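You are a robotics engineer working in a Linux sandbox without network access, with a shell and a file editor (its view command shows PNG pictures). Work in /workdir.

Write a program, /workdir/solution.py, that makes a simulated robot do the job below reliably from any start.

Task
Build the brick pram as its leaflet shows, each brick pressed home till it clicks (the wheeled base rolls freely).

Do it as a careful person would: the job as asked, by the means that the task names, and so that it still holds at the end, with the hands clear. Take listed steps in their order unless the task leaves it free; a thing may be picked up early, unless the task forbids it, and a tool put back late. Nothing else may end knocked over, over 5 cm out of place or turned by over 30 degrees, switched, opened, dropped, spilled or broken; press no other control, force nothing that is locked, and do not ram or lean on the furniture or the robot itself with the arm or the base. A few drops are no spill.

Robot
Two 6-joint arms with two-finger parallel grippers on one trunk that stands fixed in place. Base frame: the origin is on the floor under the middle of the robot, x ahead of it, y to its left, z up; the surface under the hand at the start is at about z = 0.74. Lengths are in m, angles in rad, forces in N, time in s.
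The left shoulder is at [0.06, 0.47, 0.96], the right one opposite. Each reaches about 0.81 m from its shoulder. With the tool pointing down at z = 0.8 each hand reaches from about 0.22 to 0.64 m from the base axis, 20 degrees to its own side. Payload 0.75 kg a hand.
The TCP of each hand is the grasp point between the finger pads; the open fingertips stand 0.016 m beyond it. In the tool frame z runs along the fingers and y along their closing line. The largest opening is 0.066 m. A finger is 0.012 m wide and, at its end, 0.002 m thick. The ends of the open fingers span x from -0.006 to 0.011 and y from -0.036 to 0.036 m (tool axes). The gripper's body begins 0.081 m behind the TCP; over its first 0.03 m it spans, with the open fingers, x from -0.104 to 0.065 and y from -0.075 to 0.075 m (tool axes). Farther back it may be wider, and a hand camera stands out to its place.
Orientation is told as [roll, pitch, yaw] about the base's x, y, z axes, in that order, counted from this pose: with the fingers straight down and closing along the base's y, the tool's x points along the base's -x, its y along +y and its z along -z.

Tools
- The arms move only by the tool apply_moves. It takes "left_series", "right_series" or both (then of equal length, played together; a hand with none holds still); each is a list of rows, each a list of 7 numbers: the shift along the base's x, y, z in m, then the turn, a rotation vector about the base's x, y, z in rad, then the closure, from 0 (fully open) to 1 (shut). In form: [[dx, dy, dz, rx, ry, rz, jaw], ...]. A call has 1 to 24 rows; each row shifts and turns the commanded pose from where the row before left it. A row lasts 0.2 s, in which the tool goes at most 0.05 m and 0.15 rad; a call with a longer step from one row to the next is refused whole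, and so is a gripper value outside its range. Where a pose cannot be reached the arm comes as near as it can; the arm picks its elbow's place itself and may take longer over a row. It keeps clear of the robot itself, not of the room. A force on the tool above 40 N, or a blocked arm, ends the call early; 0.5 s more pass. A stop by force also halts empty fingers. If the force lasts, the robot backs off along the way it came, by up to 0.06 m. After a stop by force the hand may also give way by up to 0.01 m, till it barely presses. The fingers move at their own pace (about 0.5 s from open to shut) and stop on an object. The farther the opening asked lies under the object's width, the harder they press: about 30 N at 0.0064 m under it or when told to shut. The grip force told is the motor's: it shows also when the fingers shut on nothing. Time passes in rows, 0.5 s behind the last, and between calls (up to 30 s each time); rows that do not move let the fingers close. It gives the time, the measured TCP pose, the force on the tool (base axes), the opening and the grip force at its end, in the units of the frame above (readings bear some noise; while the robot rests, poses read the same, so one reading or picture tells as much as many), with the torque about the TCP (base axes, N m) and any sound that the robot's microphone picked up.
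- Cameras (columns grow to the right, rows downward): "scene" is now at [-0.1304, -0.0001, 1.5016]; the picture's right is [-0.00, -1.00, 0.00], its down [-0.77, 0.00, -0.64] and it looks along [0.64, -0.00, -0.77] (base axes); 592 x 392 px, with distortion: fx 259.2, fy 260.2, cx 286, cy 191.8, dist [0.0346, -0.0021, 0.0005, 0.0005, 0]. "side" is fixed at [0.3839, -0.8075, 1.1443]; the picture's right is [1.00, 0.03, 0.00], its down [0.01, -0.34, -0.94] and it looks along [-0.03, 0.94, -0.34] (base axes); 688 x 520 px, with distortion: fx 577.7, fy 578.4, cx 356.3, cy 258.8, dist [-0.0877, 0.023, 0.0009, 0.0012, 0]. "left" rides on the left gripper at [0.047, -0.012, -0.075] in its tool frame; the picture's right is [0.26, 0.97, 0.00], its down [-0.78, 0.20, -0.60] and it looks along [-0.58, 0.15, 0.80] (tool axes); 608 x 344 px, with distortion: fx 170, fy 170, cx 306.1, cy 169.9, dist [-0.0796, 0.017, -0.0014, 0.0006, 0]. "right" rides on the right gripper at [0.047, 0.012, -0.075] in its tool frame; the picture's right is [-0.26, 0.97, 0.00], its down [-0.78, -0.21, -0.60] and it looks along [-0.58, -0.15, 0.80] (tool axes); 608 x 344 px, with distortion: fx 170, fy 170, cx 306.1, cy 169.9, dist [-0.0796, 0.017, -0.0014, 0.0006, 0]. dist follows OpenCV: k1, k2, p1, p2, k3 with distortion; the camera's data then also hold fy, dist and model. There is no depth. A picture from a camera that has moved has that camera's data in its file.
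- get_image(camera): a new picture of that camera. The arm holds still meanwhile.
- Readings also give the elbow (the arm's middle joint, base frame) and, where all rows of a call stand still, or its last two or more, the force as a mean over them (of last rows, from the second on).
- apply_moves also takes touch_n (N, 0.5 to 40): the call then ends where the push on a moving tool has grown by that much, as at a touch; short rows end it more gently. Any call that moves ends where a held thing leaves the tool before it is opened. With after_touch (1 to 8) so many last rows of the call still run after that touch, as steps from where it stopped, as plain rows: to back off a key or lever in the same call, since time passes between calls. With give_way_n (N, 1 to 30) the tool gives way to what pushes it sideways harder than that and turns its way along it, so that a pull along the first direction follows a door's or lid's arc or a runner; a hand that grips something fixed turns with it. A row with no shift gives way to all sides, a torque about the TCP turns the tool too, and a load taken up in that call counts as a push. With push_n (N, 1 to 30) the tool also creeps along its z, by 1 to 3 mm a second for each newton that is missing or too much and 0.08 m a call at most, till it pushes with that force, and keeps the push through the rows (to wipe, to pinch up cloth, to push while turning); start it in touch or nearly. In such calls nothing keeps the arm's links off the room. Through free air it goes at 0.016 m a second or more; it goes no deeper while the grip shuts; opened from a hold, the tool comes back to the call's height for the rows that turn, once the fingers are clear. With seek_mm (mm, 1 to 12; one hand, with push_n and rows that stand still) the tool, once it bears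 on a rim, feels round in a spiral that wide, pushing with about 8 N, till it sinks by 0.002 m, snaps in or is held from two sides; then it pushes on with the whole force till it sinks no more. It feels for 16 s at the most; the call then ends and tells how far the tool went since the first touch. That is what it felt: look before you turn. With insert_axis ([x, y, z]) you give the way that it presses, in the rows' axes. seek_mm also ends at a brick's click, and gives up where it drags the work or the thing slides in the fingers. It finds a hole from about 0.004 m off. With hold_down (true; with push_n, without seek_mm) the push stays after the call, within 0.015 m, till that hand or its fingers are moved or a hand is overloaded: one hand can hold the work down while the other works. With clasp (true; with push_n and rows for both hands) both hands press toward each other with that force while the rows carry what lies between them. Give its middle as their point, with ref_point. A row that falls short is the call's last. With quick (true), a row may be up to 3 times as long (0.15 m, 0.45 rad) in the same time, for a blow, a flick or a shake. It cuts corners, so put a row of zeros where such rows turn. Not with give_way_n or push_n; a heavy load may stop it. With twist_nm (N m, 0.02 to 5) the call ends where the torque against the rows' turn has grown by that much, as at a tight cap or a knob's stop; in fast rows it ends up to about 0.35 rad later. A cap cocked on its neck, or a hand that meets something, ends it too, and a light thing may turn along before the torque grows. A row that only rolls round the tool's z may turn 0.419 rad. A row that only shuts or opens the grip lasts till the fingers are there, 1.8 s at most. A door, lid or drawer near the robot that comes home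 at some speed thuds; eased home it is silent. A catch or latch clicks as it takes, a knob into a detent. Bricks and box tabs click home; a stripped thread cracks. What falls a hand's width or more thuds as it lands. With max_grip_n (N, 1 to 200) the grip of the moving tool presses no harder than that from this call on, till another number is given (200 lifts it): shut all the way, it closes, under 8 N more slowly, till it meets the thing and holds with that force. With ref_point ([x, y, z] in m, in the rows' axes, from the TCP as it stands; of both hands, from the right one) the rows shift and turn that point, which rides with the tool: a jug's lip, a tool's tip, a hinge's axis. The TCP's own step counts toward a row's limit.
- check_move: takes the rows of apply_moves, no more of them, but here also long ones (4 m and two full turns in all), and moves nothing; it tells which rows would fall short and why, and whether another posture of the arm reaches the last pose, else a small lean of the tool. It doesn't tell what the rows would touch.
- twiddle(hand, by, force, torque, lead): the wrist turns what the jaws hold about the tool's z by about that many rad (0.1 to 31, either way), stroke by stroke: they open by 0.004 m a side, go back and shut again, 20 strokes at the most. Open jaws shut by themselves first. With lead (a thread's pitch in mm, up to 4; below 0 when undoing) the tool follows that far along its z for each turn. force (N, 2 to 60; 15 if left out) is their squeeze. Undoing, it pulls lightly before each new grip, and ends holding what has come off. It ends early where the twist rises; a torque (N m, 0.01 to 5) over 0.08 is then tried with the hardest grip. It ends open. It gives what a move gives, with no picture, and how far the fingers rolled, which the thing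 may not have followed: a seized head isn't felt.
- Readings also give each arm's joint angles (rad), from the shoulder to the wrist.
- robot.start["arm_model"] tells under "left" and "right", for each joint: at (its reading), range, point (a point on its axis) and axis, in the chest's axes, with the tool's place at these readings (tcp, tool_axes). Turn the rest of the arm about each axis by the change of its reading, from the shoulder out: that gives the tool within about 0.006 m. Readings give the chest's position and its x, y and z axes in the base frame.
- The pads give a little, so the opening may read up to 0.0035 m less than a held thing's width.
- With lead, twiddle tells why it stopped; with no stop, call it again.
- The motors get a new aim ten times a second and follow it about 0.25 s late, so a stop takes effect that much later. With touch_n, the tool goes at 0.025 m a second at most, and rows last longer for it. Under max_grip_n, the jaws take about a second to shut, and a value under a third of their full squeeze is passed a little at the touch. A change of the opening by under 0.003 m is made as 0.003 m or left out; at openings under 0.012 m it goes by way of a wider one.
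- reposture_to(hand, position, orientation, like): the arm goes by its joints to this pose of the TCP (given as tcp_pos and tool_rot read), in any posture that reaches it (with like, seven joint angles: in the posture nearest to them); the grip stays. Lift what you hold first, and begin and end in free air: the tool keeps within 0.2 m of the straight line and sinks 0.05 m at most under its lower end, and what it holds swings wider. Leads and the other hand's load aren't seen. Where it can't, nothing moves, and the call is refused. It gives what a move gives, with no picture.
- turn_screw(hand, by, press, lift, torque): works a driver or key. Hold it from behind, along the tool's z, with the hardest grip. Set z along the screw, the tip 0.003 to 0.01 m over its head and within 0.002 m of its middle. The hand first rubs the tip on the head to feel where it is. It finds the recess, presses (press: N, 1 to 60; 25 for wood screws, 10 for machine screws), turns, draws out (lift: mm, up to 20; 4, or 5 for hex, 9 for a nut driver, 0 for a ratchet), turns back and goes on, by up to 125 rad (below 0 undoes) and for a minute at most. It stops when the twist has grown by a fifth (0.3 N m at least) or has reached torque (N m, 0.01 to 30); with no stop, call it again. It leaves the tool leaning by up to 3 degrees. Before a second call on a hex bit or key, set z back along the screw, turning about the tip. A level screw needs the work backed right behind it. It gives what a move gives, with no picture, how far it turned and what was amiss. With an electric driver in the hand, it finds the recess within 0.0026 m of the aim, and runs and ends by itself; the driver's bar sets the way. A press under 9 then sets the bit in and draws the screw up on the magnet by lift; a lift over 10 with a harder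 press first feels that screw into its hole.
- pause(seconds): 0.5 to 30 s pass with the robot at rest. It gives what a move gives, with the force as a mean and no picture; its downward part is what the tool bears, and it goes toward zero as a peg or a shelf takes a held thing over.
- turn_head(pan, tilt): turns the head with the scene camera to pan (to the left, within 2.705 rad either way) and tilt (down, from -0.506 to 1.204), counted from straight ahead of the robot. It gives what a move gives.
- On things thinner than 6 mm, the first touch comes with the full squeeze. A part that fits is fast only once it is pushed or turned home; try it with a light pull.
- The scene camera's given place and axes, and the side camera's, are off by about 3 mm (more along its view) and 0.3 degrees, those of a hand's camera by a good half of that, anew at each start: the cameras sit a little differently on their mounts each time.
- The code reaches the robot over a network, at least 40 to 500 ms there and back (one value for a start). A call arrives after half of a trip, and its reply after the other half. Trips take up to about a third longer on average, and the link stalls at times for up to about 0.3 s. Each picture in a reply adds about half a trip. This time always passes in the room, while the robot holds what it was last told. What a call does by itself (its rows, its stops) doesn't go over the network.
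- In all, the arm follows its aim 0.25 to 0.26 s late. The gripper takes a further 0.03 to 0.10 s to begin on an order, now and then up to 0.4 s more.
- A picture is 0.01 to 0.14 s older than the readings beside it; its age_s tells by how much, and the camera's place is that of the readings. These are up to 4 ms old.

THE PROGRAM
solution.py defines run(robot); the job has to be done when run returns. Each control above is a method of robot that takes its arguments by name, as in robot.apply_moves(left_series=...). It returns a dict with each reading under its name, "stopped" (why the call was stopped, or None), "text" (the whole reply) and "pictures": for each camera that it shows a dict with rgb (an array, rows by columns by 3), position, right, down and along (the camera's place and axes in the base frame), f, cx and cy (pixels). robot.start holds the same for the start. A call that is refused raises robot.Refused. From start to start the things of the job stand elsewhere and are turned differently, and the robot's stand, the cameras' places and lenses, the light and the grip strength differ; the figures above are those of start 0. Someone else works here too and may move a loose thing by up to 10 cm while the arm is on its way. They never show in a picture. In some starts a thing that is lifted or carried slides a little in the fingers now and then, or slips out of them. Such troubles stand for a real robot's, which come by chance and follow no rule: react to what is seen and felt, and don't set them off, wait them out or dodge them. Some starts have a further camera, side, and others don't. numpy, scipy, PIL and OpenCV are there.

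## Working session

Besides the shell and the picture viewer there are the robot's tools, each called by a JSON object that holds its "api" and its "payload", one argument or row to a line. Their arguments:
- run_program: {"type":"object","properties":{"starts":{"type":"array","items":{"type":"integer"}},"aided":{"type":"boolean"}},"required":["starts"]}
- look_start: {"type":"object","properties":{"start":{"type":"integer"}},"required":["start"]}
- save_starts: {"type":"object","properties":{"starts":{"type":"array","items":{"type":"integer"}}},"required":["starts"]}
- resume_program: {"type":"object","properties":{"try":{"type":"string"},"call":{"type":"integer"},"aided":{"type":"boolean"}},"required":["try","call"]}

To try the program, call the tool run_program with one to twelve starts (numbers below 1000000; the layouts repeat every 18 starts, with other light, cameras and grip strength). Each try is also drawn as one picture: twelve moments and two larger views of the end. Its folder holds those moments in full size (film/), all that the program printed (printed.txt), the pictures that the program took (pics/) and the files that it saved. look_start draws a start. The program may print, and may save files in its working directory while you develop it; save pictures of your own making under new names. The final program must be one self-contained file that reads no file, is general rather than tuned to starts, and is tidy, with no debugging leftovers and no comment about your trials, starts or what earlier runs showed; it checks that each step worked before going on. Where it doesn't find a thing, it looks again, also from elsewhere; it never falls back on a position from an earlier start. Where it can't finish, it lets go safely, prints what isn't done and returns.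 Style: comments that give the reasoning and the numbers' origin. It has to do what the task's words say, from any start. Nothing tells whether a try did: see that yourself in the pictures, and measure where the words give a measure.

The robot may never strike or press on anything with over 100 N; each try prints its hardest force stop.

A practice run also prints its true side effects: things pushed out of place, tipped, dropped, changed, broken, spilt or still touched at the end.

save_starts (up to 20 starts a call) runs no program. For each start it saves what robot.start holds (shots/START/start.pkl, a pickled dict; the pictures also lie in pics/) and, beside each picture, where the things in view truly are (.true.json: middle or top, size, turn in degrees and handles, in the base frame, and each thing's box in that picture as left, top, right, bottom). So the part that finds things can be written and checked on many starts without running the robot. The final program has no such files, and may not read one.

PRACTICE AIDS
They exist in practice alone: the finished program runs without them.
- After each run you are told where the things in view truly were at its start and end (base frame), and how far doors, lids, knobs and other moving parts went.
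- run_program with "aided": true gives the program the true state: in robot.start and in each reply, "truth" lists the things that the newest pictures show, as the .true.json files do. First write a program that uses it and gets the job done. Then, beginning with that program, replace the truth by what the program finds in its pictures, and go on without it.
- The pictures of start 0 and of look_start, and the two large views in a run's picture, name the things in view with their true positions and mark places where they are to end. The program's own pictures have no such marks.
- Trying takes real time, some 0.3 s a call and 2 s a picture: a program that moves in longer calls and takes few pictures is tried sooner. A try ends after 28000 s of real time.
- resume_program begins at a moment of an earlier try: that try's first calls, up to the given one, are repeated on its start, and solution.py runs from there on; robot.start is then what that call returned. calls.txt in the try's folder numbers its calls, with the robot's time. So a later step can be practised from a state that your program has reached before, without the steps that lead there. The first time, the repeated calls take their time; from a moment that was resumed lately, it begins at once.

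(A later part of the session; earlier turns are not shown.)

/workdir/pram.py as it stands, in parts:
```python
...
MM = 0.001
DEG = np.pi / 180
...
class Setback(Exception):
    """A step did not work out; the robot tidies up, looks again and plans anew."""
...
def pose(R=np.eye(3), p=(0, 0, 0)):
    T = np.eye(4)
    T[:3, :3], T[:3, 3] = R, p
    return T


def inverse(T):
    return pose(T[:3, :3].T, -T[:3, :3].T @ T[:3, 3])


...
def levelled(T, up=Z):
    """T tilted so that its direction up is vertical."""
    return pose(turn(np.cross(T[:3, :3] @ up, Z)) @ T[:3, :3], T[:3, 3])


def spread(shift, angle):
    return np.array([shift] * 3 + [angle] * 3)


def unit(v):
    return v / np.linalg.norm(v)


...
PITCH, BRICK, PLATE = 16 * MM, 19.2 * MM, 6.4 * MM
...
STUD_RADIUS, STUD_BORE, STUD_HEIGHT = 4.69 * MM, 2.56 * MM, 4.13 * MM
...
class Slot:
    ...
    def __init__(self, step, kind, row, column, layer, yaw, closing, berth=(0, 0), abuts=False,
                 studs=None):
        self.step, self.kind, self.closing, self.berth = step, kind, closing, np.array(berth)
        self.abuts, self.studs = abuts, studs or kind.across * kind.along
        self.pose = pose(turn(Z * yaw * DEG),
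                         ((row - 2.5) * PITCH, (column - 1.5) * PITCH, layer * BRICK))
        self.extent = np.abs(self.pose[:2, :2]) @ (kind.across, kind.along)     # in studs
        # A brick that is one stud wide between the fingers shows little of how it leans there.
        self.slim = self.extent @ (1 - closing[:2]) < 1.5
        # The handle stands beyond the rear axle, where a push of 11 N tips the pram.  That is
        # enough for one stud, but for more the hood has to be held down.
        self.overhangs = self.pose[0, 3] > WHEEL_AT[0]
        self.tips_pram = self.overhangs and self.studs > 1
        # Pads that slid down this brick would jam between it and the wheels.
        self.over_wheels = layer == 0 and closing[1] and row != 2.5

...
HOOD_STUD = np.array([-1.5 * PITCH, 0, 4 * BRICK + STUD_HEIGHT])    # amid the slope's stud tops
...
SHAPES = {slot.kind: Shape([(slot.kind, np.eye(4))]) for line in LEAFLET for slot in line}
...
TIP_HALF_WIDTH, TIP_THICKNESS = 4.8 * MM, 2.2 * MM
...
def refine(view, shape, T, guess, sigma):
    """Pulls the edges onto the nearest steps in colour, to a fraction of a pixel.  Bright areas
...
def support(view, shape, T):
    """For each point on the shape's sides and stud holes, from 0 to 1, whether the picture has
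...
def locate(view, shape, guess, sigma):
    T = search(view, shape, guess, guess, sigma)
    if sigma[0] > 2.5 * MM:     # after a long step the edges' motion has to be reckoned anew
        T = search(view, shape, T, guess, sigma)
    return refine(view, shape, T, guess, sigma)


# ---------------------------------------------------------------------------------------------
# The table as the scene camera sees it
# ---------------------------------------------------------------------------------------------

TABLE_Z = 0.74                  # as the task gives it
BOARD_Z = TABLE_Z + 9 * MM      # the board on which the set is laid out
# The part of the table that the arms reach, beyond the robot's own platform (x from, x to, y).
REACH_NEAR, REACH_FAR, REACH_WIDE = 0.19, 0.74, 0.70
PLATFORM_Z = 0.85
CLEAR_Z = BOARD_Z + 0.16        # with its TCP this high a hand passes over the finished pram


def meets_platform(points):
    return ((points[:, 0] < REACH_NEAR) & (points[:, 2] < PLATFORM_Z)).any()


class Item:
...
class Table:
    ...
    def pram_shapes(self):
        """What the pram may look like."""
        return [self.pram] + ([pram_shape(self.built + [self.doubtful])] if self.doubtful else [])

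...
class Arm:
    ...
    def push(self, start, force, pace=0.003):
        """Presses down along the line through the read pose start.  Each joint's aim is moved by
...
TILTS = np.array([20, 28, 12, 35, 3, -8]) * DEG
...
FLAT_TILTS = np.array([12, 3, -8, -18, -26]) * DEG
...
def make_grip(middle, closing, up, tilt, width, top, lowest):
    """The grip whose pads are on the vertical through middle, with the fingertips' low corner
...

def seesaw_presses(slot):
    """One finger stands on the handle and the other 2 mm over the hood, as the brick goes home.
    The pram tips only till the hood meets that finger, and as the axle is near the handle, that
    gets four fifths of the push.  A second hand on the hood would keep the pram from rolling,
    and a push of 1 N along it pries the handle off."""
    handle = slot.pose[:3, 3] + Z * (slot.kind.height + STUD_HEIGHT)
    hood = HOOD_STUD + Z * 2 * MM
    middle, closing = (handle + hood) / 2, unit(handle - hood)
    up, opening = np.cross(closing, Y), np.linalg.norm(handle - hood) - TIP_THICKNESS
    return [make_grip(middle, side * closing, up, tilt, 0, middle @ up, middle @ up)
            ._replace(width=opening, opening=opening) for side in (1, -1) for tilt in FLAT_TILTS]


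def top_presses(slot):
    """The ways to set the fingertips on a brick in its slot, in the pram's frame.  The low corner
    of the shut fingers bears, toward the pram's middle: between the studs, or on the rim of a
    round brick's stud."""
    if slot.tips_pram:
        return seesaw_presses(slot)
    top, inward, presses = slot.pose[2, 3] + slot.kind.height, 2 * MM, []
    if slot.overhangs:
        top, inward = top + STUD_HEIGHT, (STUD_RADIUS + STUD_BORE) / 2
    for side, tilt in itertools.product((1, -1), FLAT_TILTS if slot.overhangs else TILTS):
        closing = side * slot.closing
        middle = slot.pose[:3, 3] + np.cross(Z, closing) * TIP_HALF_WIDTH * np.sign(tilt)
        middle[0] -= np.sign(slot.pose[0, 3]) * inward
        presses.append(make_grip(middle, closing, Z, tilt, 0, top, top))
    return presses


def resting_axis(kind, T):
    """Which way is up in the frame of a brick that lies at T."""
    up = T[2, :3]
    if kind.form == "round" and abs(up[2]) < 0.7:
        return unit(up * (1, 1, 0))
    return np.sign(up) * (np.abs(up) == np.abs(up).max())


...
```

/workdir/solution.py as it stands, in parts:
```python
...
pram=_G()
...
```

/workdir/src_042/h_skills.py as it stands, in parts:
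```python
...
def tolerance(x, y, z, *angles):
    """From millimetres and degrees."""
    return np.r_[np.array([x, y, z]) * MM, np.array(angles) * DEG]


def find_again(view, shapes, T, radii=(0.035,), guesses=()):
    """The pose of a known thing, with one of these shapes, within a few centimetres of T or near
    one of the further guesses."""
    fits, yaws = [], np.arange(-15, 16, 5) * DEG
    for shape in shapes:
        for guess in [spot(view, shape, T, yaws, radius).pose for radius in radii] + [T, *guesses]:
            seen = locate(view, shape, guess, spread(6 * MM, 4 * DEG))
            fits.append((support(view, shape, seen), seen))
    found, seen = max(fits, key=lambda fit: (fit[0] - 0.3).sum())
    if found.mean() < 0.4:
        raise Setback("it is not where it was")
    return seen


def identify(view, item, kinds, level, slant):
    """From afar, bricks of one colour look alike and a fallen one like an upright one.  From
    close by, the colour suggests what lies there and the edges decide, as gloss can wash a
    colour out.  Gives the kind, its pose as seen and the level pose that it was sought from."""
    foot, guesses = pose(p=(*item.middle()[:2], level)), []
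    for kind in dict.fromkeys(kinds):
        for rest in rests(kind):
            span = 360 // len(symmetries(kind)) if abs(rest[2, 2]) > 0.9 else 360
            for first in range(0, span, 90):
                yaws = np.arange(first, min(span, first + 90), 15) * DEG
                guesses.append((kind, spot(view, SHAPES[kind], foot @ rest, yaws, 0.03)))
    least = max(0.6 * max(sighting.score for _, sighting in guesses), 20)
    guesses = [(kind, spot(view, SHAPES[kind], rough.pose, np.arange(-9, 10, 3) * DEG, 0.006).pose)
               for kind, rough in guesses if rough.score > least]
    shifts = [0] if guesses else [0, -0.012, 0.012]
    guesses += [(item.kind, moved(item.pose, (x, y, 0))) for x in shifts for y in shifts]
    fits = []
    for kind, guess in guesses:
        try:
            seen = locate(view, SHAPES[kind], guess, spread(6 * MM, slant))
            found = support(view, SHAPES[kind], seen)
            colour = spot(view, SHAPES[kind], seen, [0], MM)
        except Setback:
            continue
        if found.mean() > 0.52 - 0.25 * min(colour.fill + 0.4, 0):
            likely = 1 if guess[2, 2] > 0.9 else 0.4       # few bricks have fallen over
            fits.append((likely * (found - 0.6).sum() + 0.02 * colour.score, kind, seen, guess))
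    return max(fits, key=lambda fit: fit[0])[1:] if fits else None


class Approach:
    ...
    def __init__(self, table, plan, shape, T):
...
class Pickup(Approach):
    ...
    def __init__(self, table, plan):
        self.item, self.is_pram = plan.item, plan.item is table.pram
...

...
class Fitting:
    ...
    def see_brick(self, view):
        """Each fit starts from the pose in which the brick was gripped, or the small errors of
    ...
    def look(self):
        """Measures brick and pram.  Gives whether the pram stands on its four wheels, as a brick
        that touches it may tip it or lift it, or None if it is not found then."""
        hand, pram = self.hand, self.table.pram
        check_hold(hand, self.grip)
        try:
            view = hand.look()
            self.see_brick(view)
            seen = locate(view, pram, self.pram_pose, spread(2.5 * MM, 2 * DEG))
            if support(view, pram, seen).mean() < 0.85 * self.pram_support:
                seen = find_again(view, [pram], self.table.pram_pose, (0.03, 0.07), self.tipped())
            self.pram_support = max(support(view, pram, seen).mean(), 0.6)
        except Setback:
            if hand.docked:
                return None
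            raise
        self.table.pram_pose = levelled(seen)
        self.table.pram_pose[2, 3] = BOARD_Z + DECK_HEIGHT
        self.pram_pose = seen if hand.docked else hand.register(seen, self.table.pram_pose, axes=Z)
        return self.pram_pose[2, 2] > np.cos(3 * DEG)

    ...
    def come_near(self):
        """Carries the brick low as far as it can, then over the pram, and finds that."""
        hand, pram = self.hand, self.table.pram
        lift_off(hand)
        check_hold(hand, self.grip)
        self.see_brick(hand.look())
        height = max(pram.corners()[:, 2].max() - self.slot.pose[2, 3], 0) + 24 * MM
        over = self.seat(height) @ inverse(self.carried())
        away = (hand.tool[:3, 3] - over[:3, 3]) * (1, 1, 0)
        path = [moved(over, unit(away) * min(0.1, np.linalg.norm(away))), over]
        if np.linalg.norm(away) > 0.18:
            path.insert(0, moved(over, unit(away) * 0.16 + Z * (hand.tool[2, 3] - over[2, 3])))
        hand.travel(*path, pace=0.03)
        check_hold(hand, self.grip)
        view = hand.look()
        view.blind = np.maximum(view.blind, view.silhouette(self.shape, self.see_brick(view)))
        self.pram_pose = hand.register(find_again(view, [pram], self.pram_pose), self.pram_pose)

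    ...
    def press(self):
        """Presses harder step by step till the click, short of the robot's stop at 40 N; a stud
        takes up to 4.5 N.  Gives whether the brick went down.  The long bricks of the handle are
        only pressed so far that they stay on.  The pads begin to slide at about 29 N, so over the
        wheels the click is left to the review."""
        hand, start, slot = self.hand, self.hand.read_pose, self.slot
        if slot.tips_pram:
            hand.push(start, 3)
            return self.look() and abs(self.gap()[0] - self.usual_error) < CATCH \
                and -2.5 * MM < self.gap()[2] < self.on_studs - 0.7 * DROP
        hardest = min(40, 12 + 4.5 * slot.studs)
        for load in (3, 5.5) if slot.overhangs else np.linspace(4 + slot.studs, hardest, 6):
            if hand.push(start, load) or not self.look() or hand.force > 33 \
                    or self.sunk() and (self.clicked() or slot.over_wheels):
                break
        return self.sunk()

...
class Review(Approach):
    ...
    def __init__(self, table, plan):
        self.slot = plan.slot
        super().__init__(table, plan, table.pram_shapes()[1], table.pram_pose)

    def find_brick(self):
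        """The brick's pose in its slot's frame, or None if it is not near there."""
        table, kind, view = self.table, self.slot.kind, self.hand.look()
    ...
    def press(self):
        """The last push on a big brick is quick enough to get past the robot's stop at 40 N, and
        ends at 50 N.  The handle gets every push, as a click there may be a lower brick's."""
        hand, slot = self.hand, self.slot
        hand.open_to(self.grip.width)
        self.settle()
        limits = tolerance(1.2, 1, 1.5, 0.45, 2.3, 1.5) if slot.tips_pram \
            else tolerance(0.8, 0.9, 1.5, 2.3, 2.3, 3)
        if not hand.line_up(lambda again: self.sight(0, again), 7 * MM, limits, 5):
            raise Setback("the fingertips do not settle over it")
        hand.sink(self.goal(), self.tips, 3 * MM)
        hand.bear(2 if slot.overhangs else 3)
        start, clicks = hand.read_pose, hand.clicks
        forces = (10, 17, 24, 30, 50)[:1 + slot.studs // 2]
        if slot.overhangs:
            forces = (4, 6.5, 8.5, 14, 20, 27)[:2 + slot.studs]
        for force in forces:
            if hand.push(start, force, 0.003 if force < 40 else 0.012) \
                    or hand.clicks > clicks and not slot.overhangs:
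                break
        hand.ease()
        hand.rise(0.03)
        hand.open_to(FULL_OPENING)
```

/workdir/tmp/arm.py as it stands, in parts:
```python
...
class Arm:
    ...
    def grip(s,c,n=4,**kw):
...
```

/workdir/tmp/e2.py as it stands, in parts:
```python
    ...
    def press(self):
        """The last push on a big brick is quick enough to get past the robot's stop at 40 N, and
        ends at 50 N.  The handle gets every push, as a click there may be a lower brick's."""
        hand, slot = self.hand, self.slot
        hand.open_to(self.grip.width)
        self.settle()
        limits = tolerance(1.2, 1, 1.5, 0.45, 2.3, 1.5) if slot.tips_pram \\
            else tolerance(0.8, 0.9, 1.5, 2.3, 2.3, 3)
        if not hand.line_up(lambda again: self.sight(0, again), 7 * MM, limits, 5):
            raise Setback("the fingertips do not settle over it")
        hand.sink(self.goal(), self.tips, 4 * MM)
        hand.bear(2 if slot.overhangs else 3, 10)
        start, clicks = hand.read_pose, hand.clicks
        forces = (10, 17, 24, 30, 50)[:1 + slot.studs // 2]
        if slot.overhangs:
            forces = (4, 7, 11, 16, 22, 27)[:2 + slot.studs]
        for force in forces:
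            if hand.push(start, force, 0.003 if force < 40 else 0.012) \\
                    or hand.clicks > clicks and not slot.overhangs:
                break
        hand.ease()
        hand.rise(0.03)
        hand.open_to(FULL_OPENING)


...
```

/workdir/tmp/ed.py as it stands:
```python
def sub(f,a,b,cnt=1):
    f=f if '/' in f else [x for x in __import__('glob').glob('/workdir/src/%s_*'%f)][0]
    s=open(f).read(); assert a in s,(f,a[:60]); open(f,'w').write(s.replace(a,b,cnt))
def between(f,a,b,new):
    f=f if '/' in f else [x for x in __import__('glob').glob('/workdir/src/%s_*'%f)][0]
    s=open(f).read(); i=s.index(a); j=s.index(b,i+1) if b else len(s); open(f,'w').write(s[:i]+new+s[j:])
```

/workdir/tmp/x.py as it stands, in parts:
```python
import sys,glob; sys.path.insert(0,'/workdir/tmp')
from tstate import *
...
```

```bash
cd /workdir; cat > tmp/e8.py <<'EOF'
import sys,re; sys.path.insert(0,'/workdir/tmp')
from ed import *
between('g','def seesaw_presses(slot):','def resting_axis(','''def seesaw_presses(slot):
    """One finger stands on the handle and the other 2 mm over the hood, as the brick goes home.
    The pram tips only till the hood meets that finger, and as the axle is near the handle, that
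    gets four fifths of the push.  A second hand on the hood would keep the pram from rolling,
    and a push of 1 N along it pries the handle off.  A long brick bears the fingertip between
    two studs, a round one bears its low corner on the rim of its stud."""
    single = slot.studs == 1
    handle = slot.pose[:3, 3] + Z * (slot.kind.height + STUD_HEIGHT) \\
        - X * single * (STUD_RADIUS + STUD_BORE) / 2
    hood = HOOD_STUD + Z * 2 * MM + Y * handle[1]
    closing, opening = unit(handle - hood), np.linalg.norm(handle - hood) - TIP_THICKNESS
    up, presses = np.cross(closing, Y), []
    for side, tilt in itertools.product((1, -1), FLAT_TILTS):
        middle = (handle + hood) / 2 + Y * single * side * TIP_HALF_WIDTH * np.sign(tilt)
        press = make_grip(middle, side * closing, up, tilt, 0, middle @ up, middle @ up)
        presses.append(press._replace(width=opening, opening=opening))
    return presses


def top_presses(slot):
    """The ways to set the fingertips on a brick in its slot, in the pram's frame.  The low corner
    of the shut fingers bears between the studs, a little toward the pram's middle."""
    if slot.overhangs:
        return seesaw_presses(slot)
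    top, presses = slot.pose[2, 3] + slot.kind.height, []
    for side, tilt in itertools.product((1, -1), TILTS):
        closing = side * slot.closing
        middle = slot.pose[:3, 3] + np.cross(Z, closing) * TIP_HALF_WIDTH * np.sign(tilt)
        middle[0] -= np.sign(slot.pose[0, 3]) * 2 * MM
        presses.append(make_grip(middle, closing, Z, tilt, 0, top, top))
    return presses


''')
sub('b','''        # The handle stands beyond the rear axle, where a push of 11 N tips the pram.  That is
        # enough for one stud, but for more the hood has to be held down.
''','''        # The handle stands beyond the rear axle, where a push of 5 to 11 N tips the pram and
        # shoots it off.  A gripped round brick holds it level; the long ones hold too weakly.
''')
sub('h','''        super().__init__(table, plan, table.pram_shapes()[1], table.pram_pose)
''','''        super().__init__(table, plan, table.pram_shapes()[1], table.pram_pose)
        # From the hood to the handle the closing line slopes, but the hand still goes down.
        self.tips = inverse(self.grip.tool) @ levelled(self.grip.tool @ self.tips)
''')
sub('h','''        limits = tolerance(1.2, 1, 1.5, 0.45, 2.3, 1.5) if slot.tips_pram \\''','''        limits = tolerance(1.2, 1, 1.5, 0.45, 2.3, 1.5) if slot.overhangs \\''')
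sub('h','''        ends at 50 N.  The handle gets every push, as a click there may be a lower brick's."""''','''        ends at 50 N.  The handle gets every push, as a click there may be a lower brick's.  If the
        hand sinks by more than a stud's height, the pram is giving way."""''')
sub('h','''                    or hand.clicks > clicks and not slot.overhangs:
''','''                    or start[2, 3] - hand.read_pose[2, 3] > STUD_HEIGHT + 2.5 * MM \\
                    or hand.clicks > clicks and not slot.overhangs:
''')
sub('h','''        for load in (3, 5.5) if slot.overhangs else np.linspace(4 + slot.studs, hardest, 6):''','''        for load in (3, 5.5, 5.5) if slot.overhangs else np.linspace(4 + slot.studs, hardest, 6):''')
# aliasing
sub('c','''    return refine(view, shape, T, guess, sigma)
''','''    return refine(view, shape, T, guess, sigma)


def count_studs(view, shape, T):
    """Studs look alike, so a fit may be whole studs off.  Gives the pose, stud by stud from T,
    at which most edges are found."""
    def found(T):
        try:
            return (support(view, shape, T) - 0.5).sum()
        except Setback:
            return -np.inf

    for _ in range(3):
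        best = max([T] + [T @ pose(p=way * PITCH) for way in (X, -X, Y, -Y)], key=found)
        if best is T:
            break
        T = locate(view, shape, best, spread(2 * MM, 2 * DEG))
    return T
''')
sub('h','''            seen = locate(view, SHAPES[kind], guess, spread(6 * MM, slant))
            found''','''            seen = count_studs(view, SHAPES[kind],
                               locate(view, SHAPES[kind], guess, spread(6 * MM, slant)))
            found''')
sub('h','''    found, seen = max(fits, key=lambda fit: (fit[0] - 0.3).sum())
    if found.mean() < 0.4:
        raise Setback("it is not where it was")
    return seen
''','''    found, shape, seen = max(fits, key=lambda fit: (fit[0] - 0.3).sum())
    if found.mean() < 0.4:
        raise Setback("it is not where it was")
    return count_studs(view, shape, seen)
''')
sub('h','''            fits.append((support(view, shape, seen), seen))''','''            fits.append((support(view, shape, seen), shape, seen))''')
sub('h','''        self.see_brick(hand.look())
        height =''','''        view = hand.look()
        hand.held = inverse(hand.tool) @ count_studs(view, self.shape, self.see_brick(view))
        self.gripped = hand.held
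        height =''')
EOF
python3 tmp/e8.py; sh build.sh; python3 -c "import pram"; awk 'length>100{print FILENAME": "FNR}' src/*.py; grep -n "def see_brick" -A18 src/h_skills.py
```

```text
292:    def see_brick(self, view):
293-        """Each fit starts from the pose in which the brick was gripped, or the small errors of
294-        fit upon fit would add up.  A brick that has slid in the fingers is sought afresh."""
295-        hand, shape = self.hand, self.shape
296-        view.screens = [(self.table.pram, self.pram_pose, 0)]
297-        guess = hand.tool @ self.gripped
298-        seen = locate(view, shape, guess, spread(1.5 * MM, 2.5 * DEG))
299-        if np.linalg.norm(offset(guess, seen)[:3]) > 2.5 * MM \
300-                or support(view, shape, seen).mean() < 0.5:
301-            seen = max(seen, locate(view, shape, seen, spread(4 * MM, 6 * DEG)),
302-                       key=lambda T: support(view, shape, T).mean())
303-            self.gripped = inverse(hand.tool) @ seen
304-        hand.held = inverse(hand.tool) @ seen
305-        view.screens = [(shape, seen, 0.7 * MM)]
306-        return seen
307-
308-    def tipped(self):
309-        """The poses of a pram that has tipped under the brick, or hangs from it by its handle."""
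310-        angles = (-8, 8, 16, 24) if self.hand.docked and self.slot.overhangs else ()
```

```bash
cd /workdir; ls; wc -l src/*
```

```text
__pycache__
build.sh
mkdev.sh
pics
pram.py
runs
shots
solution.py
src
src_036
src_038
src_041
src_042
start0
tmp
    92 src/a_head.py
   288 src/b_shapes.py
   293 src/c_vision.py
   223 src/d_survey.py
   268 src/e_arm.py
   117 src/f_hand.py
   292 src/g_plan.py
   616 src/h_skills.py
   114 src/i_main.py
  2303 total
```

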